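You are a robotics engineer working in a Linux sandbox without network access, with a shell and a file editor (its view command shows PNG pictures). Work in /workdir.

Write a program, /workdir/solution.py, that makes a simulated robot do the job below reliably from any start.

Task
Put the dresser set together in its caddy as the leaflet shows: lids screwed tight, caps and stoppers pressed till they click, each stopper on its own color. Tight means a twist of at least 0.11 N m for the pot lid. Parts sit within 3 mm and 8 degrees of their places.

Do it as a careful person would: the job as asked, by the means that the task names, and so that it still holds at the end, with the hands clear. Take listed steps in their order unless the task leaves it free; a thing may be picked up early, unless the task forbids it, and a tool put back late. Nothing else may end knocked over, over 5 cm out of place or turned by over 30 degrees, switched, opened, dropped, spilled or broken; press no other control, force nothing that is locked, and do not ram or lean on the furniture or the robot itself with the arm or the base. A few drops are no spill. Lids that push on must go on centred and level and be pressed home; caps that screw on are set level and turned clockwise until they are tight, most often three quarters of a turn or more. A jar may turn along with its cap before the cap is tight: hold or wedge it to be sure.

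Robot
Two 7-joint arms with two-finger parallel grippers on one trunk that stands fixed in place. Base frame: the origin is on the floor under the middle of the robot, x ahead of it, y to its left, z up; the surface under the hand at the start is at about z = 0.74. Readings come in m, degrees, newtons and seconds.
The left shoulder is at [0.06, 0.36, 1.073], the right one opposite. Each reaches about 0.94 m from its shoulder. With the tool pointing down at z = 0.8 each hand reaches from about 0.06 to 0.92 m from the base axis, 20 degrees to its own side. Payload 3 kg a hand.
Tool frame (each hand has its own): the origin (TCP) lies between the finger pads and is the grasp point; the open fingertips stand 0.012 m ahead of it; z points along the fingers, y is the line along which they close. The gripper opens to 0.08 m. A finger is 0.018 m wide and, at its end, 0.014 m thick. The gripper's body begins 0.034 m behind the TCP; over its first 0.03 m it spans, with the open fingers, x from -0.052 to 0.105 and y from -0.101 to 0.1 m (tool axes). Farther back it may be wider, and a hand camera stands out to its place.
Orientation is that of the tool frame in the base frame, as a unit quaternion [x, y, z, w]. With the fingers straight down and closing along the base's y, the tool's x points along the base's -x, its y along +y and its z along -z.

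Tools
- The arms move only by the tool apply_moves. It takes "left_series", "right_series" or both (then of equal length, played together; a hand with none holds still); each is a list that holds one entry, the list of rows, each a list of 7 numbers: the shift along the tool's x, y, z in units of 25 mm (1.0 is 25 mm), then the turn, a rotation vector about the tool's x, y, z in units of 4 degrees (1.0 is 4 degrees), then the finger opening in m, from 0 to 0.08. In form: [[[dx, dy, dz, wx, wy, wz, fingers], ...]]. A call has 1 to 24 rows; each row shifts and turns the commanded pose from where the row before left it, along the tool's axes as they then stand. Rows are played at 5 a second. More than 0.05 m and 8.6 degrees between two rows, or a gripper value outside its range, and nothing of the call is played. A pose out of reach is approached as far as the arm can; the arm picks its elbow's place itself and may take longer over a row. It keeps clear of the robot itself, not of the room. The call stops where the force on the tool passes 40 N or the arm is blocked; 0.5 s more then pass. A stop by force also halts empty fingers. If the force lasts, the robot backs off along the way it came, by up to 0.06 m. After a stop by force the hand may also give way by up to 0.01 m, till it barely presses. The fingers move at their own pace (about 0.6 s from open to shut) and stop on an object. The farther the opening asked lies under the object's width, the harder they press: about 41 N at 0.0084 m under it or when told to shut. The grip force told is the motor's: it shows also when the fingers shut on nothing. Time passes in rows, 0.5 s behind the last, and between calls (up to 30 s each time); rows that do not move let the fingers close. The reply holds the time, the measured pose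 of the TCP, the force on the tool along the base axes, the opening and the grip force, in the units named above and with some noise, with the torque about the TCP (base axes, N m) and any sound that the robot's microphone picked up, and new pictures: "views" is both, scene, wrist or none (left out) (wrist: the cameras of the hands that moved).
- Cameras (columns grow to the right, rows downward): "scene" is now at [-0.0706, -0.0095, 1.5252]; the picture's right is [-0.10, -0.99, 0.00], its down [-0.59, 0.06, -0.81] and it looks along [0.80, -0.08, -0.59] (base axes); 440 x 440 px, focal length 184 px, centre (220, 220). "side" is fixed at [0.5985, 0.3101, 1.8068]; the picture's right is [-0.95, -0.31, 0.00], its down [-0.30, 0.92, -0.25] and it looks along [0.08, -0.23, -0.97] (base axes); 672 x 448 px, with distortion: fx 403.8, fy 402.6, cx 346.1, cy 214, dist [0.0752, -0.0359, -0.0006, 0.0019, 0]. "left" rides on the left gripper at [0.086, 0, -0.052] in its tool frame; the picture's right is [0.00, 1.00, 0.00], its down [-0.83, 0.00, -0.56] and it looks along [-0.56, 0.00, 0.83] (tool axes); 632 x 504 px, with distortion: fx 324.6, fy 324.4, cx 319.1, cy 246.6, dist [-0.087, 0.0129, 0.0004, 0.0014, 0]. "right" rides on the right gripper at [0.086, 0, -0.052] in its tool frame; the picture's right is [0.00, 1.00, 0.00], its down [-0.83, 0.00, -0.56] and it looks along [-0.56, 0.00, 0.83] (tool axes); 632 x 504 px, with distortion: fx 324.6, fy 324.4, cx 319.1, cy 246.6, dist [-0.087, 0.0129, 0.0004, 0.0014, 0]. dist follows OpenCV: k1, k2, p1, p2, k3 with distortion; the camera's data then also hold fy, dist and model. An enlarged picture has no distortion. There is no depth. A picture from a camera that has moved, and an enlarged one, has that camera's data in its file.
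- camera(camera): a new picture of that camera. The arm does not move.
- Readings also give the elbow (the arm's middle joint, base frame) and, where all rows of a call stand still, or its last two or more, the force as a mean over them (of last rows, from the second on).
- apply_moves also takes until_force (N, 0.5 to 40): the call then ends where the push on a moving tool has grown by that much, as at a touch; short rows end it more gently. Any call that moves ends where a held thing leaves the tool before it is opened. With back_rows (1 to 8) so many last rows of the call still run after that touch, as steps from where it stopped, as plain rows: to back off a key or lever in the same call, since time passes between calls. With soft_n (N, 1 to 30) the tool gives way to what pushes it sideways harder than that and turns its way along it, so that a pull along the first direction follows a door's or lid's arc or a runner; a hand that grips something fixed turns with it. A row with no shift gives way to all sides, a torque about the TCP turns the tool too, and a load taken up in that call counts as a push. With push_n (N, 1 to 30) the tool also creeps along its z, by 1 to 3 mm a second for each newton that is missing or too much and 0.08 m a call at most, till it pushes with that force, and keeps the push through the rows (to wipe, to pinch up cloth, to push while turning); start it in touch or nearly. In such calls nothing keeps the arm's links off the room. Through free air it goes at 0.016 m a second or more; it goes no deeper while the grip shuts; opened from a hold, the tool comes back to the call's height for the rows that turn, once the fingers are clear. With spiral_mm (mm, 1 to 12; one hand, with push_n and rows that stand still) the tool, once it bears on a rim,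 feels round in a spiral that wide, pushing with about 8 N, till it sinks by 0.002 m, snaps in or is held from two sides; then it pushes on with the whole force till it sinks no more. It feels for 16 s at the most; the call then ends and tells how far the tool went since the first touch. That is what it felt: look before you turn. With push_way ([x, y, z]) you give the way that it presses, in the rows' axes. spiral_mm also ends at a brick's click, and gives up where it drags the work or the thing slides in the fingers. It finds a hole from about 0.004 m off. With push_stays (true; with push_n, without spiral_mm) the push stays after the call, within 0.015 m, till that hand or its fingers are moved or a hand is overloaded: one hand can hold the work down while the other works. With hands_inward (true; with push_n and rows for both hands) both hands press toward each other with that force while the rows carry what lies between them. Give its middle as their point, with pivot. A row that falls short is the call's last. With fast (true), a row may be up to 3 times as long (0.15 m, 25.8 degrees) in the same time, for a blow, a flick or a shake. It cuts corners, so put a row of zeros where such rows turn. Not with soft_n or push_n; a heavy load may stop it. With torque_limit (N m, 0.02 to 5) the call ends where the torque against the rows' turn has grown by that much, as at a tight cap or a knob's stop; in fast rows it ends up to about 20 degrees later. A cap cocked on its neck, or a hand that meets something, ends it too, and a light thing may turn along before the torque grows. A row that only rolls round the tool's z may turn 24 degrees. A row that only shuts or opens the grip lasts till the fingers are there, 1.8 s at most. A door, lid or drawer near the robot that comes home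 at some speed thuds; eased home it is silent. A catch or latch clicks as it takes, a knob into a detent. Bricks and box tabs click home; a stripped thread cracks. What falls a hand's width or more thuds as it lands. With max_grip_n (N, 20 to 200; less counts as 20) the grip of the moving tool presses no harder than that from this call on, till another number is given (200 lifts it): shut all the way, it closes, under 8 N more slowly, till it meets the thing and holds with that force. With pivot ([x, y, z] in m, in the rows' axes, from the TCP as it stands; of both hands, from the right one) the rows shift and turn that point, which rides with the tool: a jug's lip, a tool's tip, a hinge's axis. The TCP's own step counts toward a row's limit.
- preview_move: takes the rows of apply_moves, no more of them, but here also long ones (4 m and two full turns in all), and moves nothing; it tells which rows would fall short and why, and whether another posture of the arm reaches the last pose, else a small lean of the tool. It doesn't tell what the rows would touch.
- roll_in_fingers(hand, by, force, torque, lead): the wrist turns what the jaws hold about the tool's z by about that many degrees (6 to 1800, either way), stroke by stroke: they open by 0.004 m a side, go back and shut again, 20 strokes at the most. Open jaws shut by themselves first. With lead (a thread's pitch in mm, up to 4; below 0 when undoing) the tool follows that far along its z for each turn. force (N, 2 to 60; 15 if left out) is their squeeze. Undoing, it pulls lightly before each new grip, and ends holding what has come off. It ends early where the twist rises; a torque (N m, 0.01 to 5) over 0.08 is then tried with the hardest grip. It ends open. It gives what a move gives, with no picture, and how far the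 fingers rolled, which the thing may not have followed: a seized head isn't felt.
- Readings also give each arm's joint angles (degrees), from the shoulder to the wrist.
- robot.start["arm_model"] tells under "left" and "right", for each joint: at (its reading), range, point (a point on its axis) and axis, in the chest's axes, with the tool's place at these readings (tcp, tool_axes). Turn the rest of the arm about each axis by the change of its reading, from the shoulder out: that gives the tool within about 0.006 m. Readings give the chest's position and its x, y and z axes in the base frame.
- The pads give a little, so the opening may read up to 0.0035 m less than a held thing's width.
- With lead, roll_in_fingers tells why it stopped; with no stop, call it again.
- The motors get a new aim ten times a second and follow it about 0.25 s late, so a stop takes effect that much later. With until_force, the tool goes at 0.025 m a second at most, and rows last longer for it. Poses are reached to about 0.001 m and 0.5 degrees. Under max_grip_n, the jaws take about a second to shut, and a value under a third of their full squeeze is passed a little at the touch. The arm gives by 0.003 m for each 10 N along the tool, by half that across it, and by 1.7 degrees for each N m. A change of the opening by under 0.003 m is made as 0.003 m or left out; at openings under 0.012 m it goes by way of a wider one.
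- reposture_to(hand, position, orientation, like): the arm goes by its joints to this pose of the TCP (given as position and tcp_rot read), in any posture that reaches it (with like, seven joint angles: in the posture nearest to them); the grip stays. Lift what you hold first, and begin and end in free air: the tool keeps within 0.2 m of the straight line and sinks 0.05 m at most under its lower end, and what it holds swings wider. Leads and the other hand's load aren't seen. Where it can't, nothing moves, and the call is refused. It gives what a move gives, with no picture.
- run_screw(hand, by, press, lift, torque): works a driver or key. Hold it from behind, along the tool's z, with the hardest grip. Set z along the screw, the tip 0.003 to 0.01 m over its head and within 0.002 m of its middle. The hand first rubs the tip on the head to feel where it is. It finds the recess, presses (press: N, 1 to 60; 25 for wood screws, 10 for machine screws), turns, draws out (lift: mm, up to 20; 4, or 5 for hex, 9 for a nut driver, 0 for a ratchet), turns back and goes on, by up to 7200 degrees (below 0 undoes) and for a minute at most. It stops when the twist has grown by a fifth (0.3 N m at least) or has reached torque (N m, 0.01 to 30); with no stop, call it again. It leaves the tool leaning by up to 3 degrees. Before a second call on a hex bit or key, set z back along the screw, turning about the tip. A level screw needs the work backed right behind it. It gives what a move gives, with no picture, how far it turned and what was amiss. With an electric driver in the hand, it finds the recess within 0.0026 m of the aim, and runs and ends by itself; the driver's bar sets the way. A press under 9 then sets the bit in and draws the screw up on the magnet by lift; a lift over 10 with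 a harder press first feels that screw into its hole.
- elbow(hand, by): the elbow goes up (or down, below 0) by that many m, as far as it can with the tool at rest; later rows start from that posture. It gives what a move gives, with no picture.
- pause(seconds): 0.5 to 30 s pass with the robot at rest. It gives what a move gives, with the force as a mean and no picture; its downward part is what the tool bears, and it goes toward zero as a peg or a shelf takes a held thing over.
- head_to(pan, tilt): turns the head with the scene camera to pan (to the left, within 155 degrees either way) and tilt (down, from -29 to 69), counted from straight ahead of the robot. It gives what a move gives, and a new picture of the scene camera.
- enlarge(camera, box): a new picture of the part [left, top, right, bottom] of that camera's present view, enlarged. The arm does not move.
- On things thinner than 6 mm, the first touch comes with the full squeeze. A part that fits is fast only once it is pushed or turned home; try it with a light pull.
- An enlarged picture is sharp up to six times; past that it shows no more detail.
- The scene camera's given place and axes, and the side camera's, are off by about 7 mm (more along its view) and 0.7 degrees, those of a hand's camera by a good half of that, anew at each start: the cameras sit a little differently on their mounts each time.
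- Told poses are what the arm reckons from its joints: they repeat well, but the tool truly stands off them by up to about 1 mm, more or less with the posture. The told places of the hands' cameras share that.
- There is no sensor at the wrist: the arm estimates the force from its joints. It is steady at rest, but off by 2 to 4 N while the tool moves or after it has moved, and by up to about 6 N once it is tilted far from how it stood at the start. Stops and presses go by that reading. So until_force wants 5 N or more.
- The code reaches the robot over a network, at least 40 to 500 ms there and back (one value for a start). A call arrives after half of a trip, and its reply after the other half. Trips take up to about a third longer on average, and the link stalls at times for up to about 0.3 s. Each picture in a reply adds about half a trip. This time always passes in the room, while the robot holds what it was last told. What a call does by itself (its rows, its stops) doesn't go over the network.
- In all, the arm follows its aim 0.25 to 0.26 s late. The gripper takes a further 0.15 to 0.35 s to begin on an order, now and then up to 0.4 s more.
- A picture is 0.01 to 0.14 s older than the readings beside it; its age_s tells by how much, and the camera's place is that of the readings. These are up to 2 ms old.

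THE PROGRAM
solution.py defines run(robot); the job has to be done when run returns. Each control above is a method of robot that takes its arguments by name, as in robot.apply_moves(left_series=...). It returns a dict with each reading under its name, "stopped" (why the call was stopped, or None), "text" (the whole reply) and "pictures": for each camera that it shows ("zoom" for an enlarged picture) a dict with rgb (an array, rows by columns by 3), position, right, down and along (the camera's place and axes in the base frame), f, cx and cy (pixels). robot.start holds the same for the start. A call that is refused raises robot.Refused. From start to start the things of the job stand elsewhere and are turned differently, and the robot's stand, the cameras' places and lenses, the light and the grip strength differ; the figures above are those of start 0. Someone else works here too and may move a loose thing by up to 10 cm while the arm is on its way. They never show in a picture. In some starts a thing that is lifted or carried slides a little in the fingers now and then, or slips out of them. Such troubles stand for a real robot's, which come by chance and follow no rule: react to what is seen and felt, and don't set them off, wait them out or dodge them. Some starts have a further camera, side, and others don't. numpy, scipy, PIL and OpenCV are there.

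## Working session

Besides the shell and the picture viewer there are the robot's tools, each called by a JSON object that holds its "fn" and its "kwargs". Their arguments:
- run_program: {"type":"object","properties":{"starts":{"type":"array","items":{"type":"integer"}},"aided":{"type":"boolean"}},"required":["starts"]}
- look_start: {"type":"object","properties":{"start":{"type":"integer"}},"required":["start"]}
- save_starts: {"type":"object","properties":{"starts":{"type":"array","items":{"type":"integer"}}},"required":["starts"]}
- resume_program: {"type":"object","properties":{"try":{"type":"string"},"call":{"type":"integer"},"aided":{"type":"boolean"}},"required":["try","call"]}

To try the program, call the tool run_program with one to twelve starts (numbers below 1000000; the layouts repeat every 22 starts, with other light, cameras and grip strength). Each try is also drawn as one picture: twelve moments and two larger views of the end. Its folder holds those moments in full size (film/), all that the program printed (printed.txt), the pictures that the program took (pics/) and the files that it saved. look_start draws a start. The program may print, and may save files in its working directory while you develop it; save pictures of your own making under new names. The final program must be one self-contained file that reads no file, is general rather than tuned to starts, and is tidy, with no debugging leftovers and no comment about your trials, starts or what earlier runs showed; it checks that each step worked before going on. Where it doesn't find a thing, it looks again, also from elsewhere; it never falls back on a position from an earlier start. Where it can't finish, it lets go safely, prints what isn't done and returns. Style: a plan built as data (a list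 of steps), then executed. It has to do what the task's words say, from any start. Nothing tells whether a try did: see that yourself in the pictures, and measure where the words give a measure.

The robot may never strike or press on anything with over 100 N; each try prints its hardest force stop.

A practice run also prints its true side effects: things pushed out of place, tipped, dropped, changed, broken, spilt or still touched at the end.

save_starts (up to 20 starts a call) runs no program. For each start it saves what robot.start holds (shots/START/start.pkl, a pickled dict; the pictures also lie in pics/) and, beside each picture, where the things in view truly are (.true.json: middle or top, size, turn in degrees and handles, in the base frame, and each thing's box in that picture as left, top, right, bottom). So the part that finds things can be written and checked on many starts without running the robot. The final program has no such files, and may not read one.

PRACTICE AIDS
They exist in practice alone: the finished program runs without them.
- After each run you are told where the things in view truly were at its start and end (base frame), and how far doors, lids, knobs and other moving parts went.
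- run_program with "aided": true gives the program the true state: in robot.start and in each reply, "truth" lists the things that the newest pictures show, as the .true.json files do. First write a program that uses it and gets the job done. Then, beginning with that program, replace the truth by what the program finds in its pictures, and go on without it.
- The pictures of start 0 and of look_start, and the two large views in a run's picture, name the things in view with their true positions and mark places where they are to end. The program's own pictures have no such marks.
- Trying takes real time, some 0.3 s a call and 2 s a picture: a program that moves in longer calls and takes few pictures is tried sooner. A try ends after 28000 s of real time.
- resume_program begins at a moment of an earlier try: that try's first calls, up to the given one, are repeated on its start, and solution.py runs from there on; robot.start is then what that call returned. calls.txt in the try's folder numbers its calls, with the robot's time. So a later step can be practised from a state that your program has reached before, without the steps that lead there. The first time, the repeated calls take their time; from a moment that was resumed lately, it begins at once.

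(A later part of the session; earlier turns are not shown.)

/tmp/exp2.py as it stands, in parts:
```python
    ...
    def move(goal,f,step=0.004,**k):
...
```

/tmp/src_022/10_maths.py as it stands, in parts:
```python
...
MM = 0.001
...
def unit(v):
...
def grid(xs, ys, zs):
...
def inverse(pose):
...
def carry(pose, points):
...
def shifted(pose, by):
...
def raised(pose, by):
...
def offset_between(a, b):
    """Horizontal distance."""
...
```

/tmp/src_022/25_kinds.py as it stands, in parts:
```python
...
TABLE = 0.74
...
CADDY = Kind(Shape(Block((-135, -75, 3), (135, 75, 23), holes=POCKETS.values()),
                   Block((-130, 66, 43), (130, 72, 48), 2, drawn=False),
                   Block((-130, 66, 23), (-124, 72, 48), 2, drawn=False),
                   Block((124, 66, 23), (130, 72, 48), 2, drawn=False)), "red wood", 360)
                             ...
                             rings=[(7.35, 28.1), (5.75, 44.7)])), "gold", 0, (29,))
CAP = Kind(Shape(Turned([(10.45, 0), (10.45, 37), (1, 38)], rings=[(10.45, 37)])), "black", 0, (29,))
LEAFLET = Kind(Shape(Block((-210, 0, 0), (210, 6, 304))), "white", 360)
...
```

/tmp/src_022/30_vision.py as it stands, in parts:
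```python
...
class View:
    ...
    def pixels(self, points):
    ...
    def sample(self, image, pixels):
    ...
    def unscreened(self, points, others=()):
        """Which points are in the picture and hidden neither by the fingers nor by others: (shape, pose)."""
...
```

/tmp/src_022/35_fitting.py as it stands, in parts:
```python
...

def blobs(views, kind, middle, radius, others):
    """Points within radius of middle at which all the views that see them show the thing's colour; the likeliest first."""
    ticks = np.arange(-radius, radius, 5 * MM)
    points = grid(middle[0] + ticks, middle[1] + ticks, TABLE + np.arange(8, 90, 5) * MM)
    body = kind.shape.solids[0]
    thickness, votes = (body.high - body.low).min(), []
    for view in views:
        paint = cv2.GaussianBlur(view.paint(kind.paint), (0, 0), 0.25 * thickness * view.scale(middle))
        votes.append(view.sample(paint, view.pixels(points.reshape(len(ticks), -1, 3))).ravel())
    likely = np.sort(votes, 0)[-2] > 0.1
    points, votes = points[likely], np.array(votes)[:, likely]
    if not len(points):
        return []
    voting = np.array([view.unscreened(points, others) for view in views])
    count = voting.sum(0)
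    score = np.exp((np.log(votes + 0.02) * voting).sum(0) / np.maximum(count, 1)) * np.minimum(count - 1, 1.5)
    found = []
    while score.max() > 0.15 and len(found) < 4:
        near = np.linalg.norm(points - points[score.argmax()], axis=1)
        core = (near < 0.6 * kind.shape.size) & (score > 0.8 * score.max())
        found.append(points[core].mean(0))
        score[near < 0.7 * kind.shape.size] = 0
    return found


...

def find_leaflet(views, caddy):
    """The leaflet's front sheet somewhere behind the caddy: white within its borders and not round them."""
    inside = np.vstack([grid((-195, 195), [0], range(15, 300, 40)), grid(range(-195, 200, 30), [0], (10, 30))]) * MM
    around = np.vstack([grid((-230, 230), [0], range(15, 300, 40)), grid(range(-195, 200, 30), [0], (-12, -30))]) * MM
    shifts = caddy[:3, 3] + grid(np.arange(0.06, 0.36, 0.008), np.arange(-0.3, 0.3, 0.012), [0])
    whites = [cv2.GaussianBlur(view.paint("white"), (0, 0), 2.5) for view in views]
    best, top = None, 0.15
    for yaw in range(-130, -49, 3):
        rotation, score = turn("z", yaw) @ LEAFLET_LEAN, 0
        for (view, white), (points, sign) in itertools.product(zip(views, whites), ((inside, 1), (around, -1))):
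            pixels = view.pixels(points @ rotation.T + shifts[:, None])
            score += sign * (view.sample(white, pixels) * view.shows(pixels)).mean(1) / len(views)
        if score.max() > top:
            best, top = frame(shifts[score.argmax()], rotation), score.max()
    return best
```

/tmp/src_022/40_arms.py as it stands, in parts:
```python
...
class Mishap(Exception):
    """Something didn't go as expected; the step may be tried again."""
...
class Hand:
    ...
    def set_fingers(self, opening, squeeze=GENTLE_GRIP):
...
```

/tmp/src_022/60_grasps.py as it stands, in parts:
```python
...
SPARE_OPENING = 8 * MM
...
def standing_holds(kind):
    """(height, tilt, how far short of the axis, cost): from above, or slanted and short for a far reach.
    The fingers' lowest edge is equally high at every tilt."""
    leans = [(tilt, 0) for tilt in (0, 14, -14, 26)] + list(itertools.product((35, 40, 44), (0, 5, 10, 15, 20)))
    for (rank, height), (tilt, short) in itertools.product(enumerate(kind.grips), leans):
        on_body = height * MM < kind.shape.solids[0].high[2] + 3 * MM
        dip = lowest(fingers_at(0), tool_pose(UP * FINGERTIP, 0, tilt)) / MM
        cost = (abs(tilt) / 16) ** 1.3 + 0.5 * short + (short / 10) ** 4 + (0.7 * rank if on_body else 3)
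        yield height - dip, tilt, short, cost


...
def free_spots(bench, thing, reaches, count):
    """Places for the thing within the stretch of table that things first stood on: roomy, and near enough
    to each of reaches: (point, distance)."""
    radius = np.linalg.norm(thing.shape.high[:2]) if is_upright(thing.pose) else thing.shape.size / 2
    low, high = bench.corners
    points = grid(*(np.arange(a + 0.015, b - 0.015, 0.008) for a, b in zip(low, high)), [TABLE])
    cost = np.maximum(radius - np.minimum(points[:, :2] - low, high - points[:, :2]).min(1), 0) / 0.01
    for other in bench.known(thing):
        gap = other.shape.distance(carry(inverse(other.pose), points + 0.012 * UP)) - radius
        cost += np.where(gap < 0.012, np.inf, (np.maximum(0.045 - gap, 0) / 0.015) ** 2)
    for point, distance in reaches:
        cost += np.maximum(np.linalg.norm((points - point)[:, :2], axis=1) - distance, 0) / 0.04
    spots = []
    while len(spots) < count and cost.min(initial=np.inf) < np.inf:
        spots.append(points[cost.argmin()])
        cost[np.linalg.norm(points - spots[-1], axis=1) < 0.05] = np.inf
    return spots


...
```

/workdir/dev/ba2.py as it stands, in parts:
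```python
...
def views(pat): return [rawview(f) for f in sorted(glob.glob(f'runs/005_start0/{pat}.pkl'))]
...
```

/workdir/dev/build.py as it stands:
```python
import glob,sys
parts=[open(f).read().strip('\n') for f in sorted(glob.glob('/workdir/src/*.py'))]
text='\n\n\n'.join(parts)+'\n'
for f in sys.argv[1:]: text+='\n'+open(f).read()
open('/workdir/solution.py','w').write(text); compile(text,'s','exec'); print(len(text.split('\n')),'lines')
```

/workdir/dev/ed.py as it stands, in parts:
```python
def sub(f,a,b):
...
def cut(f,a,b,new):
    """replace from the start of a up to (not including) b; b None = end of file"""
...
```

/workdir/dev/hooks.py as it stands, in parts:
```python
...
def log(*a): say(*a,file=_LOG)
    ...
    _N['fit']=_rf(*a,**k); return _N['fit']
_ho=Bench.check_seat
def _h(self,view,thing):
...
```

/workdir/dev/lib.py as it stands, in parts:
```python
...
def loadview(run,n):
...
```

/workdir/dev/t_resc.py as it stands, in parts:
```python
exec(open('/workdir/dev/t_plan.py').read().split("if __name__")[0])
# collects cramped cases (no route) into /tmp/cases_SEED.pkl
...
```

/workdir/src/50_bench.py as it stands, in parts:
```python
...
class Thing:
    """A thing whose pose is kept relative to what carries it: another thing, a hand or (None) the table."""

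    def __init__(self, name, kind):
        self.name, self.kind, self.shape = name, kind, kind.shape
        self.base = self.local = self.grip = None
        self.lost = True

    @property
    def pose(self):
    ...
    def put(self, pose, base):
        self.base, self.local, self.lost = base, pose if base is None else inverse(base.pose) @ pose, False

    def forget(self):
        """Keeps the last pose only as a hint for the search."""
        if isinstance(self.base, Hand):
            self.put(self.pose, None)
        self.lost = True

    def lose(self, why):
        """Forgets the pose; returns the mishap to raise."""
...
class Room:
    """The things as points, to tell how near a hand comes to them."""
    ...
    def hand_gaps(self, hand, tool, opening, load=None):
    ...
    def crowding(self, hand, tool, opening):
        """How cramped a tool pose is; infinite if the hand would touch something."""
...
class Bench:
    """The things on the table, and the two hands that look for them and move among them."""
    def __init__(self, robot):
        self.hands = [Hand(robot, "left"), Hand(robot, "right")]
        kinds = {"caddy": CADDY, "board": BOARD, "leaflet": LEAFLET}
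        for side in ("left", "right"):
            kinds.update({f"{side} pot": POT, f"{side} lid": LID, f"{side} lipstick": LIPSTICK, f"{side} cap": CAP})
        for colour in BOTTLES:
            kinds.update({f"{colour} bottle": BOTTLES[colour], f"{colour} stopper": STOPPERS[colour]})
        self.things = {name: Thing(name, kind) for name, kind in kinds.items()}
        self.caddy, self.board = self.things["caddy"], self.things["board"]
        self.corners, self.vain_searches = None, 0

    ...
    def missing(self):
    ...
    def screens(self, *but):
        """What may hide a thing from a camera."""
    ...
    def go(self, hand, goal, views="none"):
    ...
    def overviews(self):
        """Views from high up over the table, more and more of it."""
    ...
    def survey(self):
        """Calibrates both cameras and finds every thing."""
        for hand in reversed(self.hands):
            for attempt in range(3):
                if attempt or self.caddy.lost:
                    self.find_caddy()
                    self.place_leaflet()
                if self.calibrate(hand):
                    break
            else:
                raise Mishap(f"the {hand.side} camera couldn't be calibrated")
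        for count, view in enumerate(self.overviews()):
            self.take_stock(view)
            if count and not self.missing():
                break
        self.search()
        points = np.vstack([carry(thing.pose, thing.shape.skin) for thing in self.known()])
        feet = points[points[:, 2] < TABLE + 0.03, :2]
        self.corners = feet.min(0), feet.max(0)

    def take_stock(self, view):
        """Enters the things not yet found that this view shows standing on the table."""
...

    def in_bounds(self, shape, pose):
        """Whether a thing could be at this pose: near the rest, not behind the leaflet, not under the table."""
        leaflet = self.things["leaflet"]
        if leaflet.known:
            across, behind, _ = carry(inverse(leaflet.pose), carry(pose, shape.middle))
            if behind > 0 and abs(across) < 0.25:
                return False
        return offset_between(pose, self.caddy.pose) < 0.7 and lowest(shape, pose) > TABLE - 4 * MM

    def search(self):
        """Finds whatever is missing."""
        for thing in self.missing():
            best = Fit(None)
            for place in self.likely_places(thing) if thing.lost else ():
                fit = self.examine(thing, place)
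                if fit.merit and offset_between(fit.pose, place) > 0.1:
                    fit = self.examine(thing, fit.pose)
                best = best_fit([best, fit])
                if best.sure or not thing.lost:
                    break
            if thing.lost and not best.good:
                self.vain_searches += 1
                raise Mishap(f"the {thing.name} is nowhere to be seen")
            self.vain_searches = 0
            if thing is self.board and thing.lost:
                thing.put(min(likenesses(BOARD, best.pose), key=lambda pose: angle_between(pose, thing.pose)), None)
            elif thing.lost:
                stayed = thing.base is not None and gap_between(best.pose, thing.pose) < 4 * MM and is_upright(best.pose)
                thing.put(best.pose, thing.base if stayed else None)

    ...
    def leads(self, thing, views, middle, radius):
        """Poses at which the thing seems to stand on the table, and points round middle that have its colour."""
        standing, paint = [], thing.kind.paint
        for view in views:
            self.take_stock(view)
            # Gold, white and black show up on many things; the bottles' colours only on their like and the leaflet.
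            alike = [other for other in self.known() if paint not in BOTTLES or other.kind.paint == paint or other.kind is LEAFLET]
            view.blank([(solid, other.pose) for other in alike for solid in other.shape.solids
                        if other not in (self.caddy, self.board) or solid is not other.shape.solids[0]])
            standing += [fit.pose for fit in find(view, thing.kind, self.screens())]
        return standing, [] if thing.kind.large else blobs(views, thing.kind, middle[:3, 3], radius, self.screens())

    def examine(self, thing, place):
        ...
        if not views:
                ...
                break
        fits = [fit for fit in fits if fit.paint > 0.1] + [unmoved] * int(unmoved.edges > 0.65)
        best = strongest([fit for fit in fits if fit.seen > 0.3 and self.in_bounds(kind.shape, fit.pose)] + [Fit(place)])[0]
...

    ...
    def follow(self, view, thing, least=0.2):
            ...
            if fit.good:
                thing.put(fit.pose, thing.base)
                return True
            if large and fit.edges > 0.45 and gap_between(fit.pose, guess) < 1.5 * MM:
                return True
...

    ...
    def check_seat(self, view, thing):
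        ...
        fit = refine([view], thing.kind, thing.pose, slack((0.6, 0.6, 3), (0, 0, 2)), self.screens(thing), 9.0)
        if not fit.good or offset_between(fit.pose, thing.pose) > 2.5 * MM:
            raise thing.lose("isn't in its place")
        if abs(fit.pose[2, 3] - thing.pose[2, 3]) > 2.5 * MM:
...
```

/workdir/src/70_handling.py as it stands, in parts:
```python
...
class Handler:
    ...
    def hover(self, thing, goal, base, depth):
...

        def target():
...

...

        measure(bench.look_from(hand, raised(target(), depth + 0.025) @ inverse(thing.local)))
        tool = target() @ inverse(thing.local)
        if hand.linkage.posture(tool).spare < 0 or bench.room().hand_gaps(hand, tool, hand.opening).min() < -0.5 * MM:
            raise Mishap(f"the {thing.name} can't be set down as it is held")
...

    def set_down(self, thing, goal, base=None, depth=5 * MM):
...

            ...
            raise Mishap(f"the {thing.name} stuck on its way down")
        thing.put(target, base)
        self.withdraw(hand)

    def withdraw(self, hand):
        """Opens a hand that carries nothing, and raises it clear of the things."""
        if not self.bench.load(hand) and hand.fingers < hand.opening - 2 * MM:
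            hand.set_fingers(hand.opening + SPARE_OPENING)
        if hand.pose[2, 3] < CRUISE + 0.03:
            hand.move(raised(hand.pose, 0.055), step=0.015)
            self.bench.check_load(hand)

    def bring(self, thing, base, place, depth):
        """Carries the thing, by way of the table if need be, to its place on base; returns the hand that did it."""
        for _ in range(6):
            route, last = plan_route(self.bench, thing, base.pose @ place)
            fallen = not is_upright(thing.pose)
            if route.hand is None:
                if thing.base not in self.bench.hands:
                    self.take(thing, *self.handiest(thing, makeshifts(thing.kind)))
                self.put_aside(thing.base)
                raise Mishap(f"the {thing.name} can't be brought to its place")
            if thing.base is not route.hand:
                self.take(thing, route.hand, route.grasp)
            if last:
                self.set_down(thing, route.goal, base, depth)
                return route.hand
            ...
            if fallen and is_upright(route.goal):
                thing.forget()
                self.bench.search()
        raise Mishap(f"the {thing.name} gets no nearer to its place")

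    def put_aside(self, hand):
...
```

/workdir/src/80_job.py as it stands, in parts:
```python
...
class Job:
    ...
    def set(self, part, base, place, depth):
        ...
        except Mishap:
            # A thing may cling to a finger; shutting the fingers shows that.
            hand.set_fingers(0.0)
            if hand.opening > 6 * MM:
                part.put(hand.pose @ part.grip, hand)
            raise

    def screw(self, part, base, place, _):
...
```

```bash
cd /workdir && python - <<'E'
exec(open('dev/ed.py').read())
# caps: higher and slanted
sub('25_kinds.py','"black", 0, (29,))','"black", 0, (30,))')
sub('60_grasps.py','''    The fingers' lowest edge is equally high at every tilt."""''','''    The fingers' lowest edge is equally high at every tilt. A cap's thin wall is better kept across the pads'
    groove, in which it could wedge."""''')
sub('60_grasps.py','''        yield height - dip, tilt, short, cost
''','''        yield height - dip, tilt, short, cost + 4 * (kind is CAP and tilt == 0)
''')
# near edge
sub('35_fitting.py','''def blobs(views, kind, middle, radius, others):
    """Points within radius of middle at which all the views that see them show the thing's colour; the likeliest first."""
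''','''def blobs(views, kind, middle, radius, edge, others):
    """Points over the table, within radius of middle, at which all the views that see them show
    the thing's colour; the likeliest first."""
''')
sub('35_fitting.py','likely = np.sort(votes, 0)[-2] > 0.1','likely = (np.sort(votes, 0)[-2] > 0.1) & (points[:, 0] > edge)')
sub('35_fitting.py','''def find_leaflet(views, caddy):''','''def find_near_edge(views):
    """The x of the table's edge on the robot's side, along the whole of which the colour changes; 0 if there is none."""
    xs = np.arange(0.25, 0.7, 0.002)
    points, changes, shown = grid(xs, np.linspace(-0.4, 0.4, 60), [TABLE]), 0, 0
    for view in views:
        ahead, behind = (view.sample(view.hues, view.pixels(points + (dx, 0, 0))) for dx in (4 * MM, -4 * MM))
        free = view.unscreened(points)
        changes += (free * np.minimum(np.linalg.norm(ahead - behind, axis=1) / 0.2, 1)).reshape(len(xs), -1).sum(1)
        shown += free.reshape(len(xs), -1).sum(1)
    share = changes / np.maximum(shown, 30)
    return xs[share.argmax()] if share.max() > 0.6 else 0.0


def find_leaflet(views, caddy):''')
sub('50_bench.py','self.corners, self.vain_searches = None, 0','self.edge, self.corners, self.vain_searches = 0.0, None, 0')
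sub('50_bench.py','''        for count, view in enumerate(self.overviews()):
            self.take_stock(view)
            if count and not self.missing():
                break
        self.search()
''','''        views = []
        for view in self.overviews():
            views.append(view)
            self.take_stock(view)
            if len(views) > 1 and not self.missing():
                break
        self.edge = find_near_edge(views)
        self.search()
''')
cut('50_bench.py','    def in_bounds(self','    def search(self','''    def in_bounds(self, shape, pose):
        """Whether a thing could be at this pose: on the table or on another thing, and not behind the leaflet."""
        leaflet, middle = self.things["leaflet"], carry(pose, shape.middle)
        if leaflet.known:
            across, behind, _ = carry(inverse(leaflet.pose), middle)
            if behind > 0 and abs(across) < 0.25:
                return False
        gaps = self.room().gaps([(shape, pose)])
        return middle[0] > self.edge and offset_between(pose, self.caddy.pose) < 0.7 and gaps[-1] > -4 * MM and gaps.min() < 6 * MM

''')
sub('50_bench.py','blobs(views, thing.kind, middle[:3, 3], radius, self.screens())','blobs(views, thing.kind, middle[:3, 3], radius, self.edge, self.screens())')
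sub('50_bench.py','fits = [fit for fit in fits if fit.paint > 0.1] + ','fits = [fit for fit in fits if fit.paint > 0.1 and fit.edges > 0.5] + ')
sub('60_grasps.py','''    cost = np.maximum(radius - np.minimum(points[:, :2] - low, high - points[:, :2]).min(1), 0) / 0.01
''','''    cost = np.maximum(radius - np.minimum(points[:, :2] - low, high - points[:, :2]).min(1), 0) / 0.01
    cost += (np.maximum(bench.edge + (0.06 if thing.kind.period else 0.11) - points[:, 0], 0) / 0.02) ** 2
''')
sub('60_grasps.py','''    """Places for the thing within the stretch of table that things first stood on: roomy, and near enough
    to each of reaches: (point, distance)."""''','''    """Places for the thing within the stretch of table that things first stood on: roomy, back from the edge,
    and near enough to each of reaches: (point, distance)."""''')
# seat
sub('50_bench.py','''    """A thing whose pose is kept relative to what carries it: another thing, a hand or (None) the table."""''',
'''    """A thing whose pose (local) is kept relative to its base: another thing, a hand or (None) the table.
    seat: the local pose at which it was put there; grip: the one at which it was last taken."""''')
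sub('50_bench.py','self.base = self.local = self.grip = None\n        self.lost = True','self.base = self.local = self.seat = self.grip = None\n        self.lost, self.clings = True, False')
sub('50_bench.py','''        self.base, self.local, self.lost = base, pose if base is None else inverse(base.pose) @ pose, False
''','''        self.base, self.lost = base, False
        self.local = self.seat = pose if base is None else inverse(base.pose) @ pose

    def correct(self, pose):
        """Takes over a measured pose, unless that is farther from the thing's seat than its base lets it go."""
        local = pose if self.base is None else inverse(self.base.pose) @ pose
        if self.base is None or offset_between(local, self.seat) < 2.2 * MM:
            self.local = local
''')
sub('50_bench.py','''                thing.put(fit.pose, thing.base)
                return True
''','''                thing.correct(fit.pose)
                return True
''')
sub('50_bench.py','offset_between(fit.pose, thing.pose) > 2.5 * MM:\n            raise thing.lose("isn\'t in its place")','offset_between(fit.pose, thing.pose) > 4 * MM:\n            raise thing.lose("isn\'t in its place")')
# set-down
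sub('70_handling.py','''        tool = target() @ inverse(thing.local)
        if hand''','''        tool = raised(target(), 4 * MM * (base is None)) @ inverse(thing.local)
        if hand''')
sub('70_handling.py','''        thing.put(target, base)
        self.withdraw(hand)

''','''        thing.put(target, base)
        if thing.clings and base is not None:
            self.wipe_off(hand, thing)
        self.withdraw(hand)
        if base is None:
            self.check_release(hand, thing)

    def wipe_off(self, hand, thing):
        """Opens the fingers and moves them to and fro past a thing that its base holds back."""
        hand.set_fingers(hand.opening + SPARE_OPENING)
        middle, along, room = hand.pose, unit(hand.pose[:3, 0] * [1, 1, 0]), self.bench.room(thing)
        for reach in (8, -8, 10, -10, 12, -12, 13, -13, 0):
            pose = shifted(middle, reach * MM * along)
            if room.crowding(hand, pose, hand.opening) < np.inf:
                hand.move(pose, step=0.004, until_force=12)

    def check_release(self, hand, thing):
        """A thing may cling to a finger and come up with it; shutting the fingers shows that."""
        hand.set_fingers(0.0)
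        thing.clings = hand.opening > 6 * MM
        if thing.clings:
            thing.put(hand.pose @ thing.grip, hand)
            raise Mishap(f"the {thing.name} clings to a finger")

''')
sub('70_handling.py','''        thing.forget()
        self.withdraw(hand)
''','''        thing.forget()
        self.withdraw(hand)
        self.check_release(hand, thing)
''')
sub('80_job.py','''            # A thing may cling to a finger; shutting the fingers shows that.
            hand.set_fingers(0.0)
            if hand.opening > 6 * MM:
                part.put(hand.pose @ part.grip, hand)
            raise
''','''            self.handler.check_release(hand, part)
            raise
''')
E
grep -n "\.put(" src/*.py; cat dev/t_plan.py
```

```text
src/50_bench.py:36:            self.put(self.pose, None)
src/50_bench.py:231:                self.caddy.put(pose, None)
src/50_bench.py:239:                return self.caddy.put(upright(*fits[0].pose[:2, 3], TABLE, yaw_of(fits[0].pose)), None)
src/50_bench.py:248:                return self.things["leaflet"].put(pose, None)
src/50_bench.py:283:                    thing.put(pose, None)
src/50_bench.py:311:                thing.put(min(likenesses(BOARD, best.pose), key=lambda pose: angle_between(pose, thing.pose)), None)
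src/50_bench.py:314:                thing.put(best.pose, thing.base if stayed else None)
src/50_bench.py:363:        self.board.put(board, None)
src/50_bench.py:365:            thing.put(place, self.board)
src/50_bench.py:409:        load.put(fit.pose, hand)
src/50_bench.py:418:            thing.put(fit.pose, thing.base)
src/70_handling.py:36:        thing.put(thing.pose, hand)
src/70_handling.py:85:        thing.put(target, base)
src/70_handling.py:106:            thing.put(hand.pose @ thing.grip, hand)
src/80_job.py:63:        part.put(base.pose @ place, base)
src/80_job.py:76:                part.put(base.pose @ place, base)
exec(open('/workdir/dev/lib.py').read())
sys.path.insert(0,'dev')
from tab import truth
def tname(t):
    k={'cream pot':'pot','dresser caddy':'caddy','lipstick cap':'cap','open lipstick':'lipstick','pot lid':'lid','stopper board':'board','bottle stopper':'stopper'}.get(t['name'])
    return k or {0.038:'pink bottle',0.042:'blue bottle',0.05:'green bottle'}.get(t['size'][0])
class R: pass
def make(s):
    r=R(); r.start=pickle.load(open(f'shots/{s}/start.pkl','rb')); b=Bench(r)
    T=truth(s)+(truth(s+22) if s<18 else [])
    P={}
    for t in T: P.setdefault(tname(t),{})[tuple(np.round(t['centre'][:2],2))]=upright(*t['centre'][:2],TABLE,t['yaw'])
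    for k,v in P.items():
        L=sorted(v.values(),key=lambda p:-p[1,3])
        if k in b.things: b.things[k].put(L[0],None)
        if k in('pot','lid'):
            b.things['left '+k].put(L[0],None); b.things['right '+k].put(L[-1],None)
    if b.board.local is None:
        L=sorted(P['stopper'].values(),key=lambda p:-p[1,3]); b.board.put(L[0]@frame((.05,.03,0)),None)
    for n,p in BOARD_PLACES.items(): b.things[n].put(b.board.pose@frame(np.multiply(p,MM)),b.board)
    lf=find_leaflet([h.view() for h in b.hands if abs(h.pose[1,3])<.45],b.caddy.pose)
    if lf is not None: b.things['leaflet'].put(lf,None)
    points=np.vstack([carry(t.pose,t.shape.skin) for t in b.known()]); feet=points[points[:,2]<TABLE+.03,:2]; b.corners=feet.min(0),feet.max(0)
    return b
SEQ=[(st.part,st.base,np.array(st.place)) for st in PLAN if st.action=='set']
def legs(b,t,tg):
    txt=''
    for leg in range(6):
        r,last=plan_route(b,t,tg)
        if r.hand is None: return txt+' FAIL',None
        tl=[180-lean_of(p@r.grasp.tool) for p in (t.pose,r.goal)]; sp=min(r.hand.linkage.posture(p@r.grasp.tool).spare/1e3 for p in(t.pose,r.goal))
        gp=min(b.room(t).hand_gaps(r.hand,p@r.grasp.tool,r.grasp.width+SPARE_OPENING).min() for p in(t.pose,r.goal))
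        txt+=f" {r.hand.side[0].upper()}{tl[0]:.0f}"+(f">{tl[1]:.0f}" if abs(tl[0]-tl[1])>1 or lean_of(t.pose)>5 else '')+f"{'n' if r.grasp.tool[2,3]>.06 else ''}={r.cost:.0f}"+(f"s{sp*1e3:.0f}" if sp<.015 else '')+(f"g{gp*1e3:.0f}" if gp<.003 else '')+('' if is_upright(r.goal) else f'[{lean_of(r.goal):.0f}]')
        t.put(r.goal,None); r.hand.roll=r.hand.linkage.posture(r.goal@r.grasp.tool).roll
        if last: return txt,r.goal
    return txt+' LOOP',None
if __name__=='__main__':
  rng=np.random.default_rng(int(sys.argv[1])); FALL=float(os.environ.get('FALL',0))
  for s in map(int,sys.argv[1:]):
    b=make(s); t0=time.time(); out=[]
    for n,base,pl in SEQ:
        t=b.things[n]
        if t.local is None: out.append(n+' unknown'); continue
        tg=b.things[base].pose@frame(pl*MM); fell=rng.random()<FALL; t1=time.time()
        if fell:
            for k in range(200):
                p=t.pose[:3,3]+rng.random()*(tg[:3,3]-t.pose[:3,3])+rng.normal(0,.03,3); p[2]=TABLE
                L=list(laid_out(t.kind,p)); P=L[0 if rng.random()<.1 else rng.integers(1,len(L))][0]; P=spun(P,rng.random()*30,p)
                under=[u for u in (b.caddy,b.board) if u.shape.solids[0].distance(carry(inverse(u.pose),p+.01*UP))<-.005]
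                if under: P=raised(P,under[0].shape.solids[0].high[2]+.0005)
                if b.room(t).gaps([(t.shape,P)])[:-1].min()>0 : break
            t.put(P,None)
        txt,goal=legs(b,t,tg)
        t.put(goal if goal is not None else tg,b.things[base])
        if fell: print(s,n,desc(P),under[0].name if under else '',txt,f'{time.time()-t1:.0f}s',flush=True)
        out.append(n[0]+n.split()[1][:3]+txt)
    if not FALL: print(s,f'{time.time()-t0:.0f}s','|'.join(out),flush=True)
```

```bash
cd /workdir && python - <<'E'
exec(open('dev/ed.py').read())
cut('50_bench.py','    def correct(self','    def forget(self','''    def correct(self, pose):
        """Takes over a measured pose, unless that is farther off than the thing's pocket lets it go."""
        local = pose if self.base is None else inverse(self.base.pose) @ pose
        if self.base is None or self.base.kind is not CADDY or offset_between(local, self.seat) < 2 * MM:
            self.local = local

''')
sub('70_handling.py','''        hand.set_fingers(0.0)
        thing.clings = hand.opening > 6 * MM
        if thing.clings:
''','''        if Room([thing]).hand_gaps(hand, hand.pose, 0.0).min() < 3 * MM:
            return
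        hand.set_fingers(0.0)
        thing.clings = hand.opening > 6 * MM
        if thing.clings:
''')
sub('/workdir/dev/t_plan.py','b.corners=feet.min(0),feet.max(0)','b.corners=feet.min(0),feet.max(0); b.edge=.53')
sub('/workdir/dev/hooks.py',"_ho=Bench.check_seat","""_ne=find_near_edge
def find_near_edge(v):
    e=_ne(v); log('  EDGE',e); return e
_ho=Bench.check_seat""")
E
python dev/t_plan.py $(seq 0 21) | sed -e 's/lpot.*|llip/llip/' | cut -c1-170; python - <<'E'
exec(open('/workdir/dev/lib.py').read())
import re
for run in ('016_start11','016_start18','023_start6','020_start5'):
    ns=[int(n) for n in re.findall(r'STOCK v(\d+)',open(f'runs/{run}/log.txt').read().split('=====')[0])]
    print(find_near_edge([loadview(run,n) for n in ns[:2]]))
E
```

```text
0 4s llip R14=5g3|rlip R0=7|lcap R14=2|rcap R14=2
1 3s llip R14=5g3|rlip R0=8|lcap R14=1|rcap R14=2
2 2s llip R0=4|rlip R0=7|lcap R14=2|rcap R14=1
3 4s llip R14=5g3|rlip R0=7|lcap R14=2|rcap R14=1
4 2s llip R0=4|rlip R0=7|lcap R14=2|rcap R14=1
5 2s llip R14=5g3|rlip R0=7|lcap R14=2|rcap R14=1
6 2s llip R0=5|rlip R0=7|lcap R14=1|rcap R14=1
7 3s llip R0=4|rlip R0=6|lcap R14=2|rcap R14=1
8 3s llip R14=5g3|rlip R0=7|lcap R14=2|rcap R14=1
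9 2s llip R0=4|rlip R0=6|lcap R14=2|rcap R14=1
10 2s llip R0=4|rlip R0=7|lcap R14=1|rcap R14=2
11 2s llip R0=4|rlip R0=7|lcap R14=2|rcap R14=1
12 2s llip R0=4|rlip R0=7|lcap R14=2|rcap R14=1
13 3s llip R14=5g3|rlip R0=7|lcap R14=1|rcap R14=2
14 2s llip R0=4|rlip R0=7|lcap R14=2|rcap R14=1
15 3s llip R14=5g3|rlip R0=7|lcap R14=1|rcap R14=2
16 2s llip R14=5g3|rlip R0=6|lcap R14=2|rcap R14=1
17 3s llip R0=4|rlip R0=7|lcap R14=2|rcap R14=1
18 2s llip R0=4|rlip R0=6|lcap R14=1|rcap R14=1
19 2s llip R0=5|rlip R0=6|lcap R14=2|rcap R14=1
20 2s llip R0=4|rlip R0=7|lcap R14=1|rcap R14=1
21 2s llip R0=4|rlip R0=7|lcap R14=2|rcap R14=1
0.5300000000000002
0.5300000000000002
0.5300000000000002
0.5300000000000002
```

```bash
cd /workdir && rm -rf /tmp/src_028 && cp -r src /tmp/src_028 && python dev/build.py dev/hooks.py
```

```text
1988 lines
```

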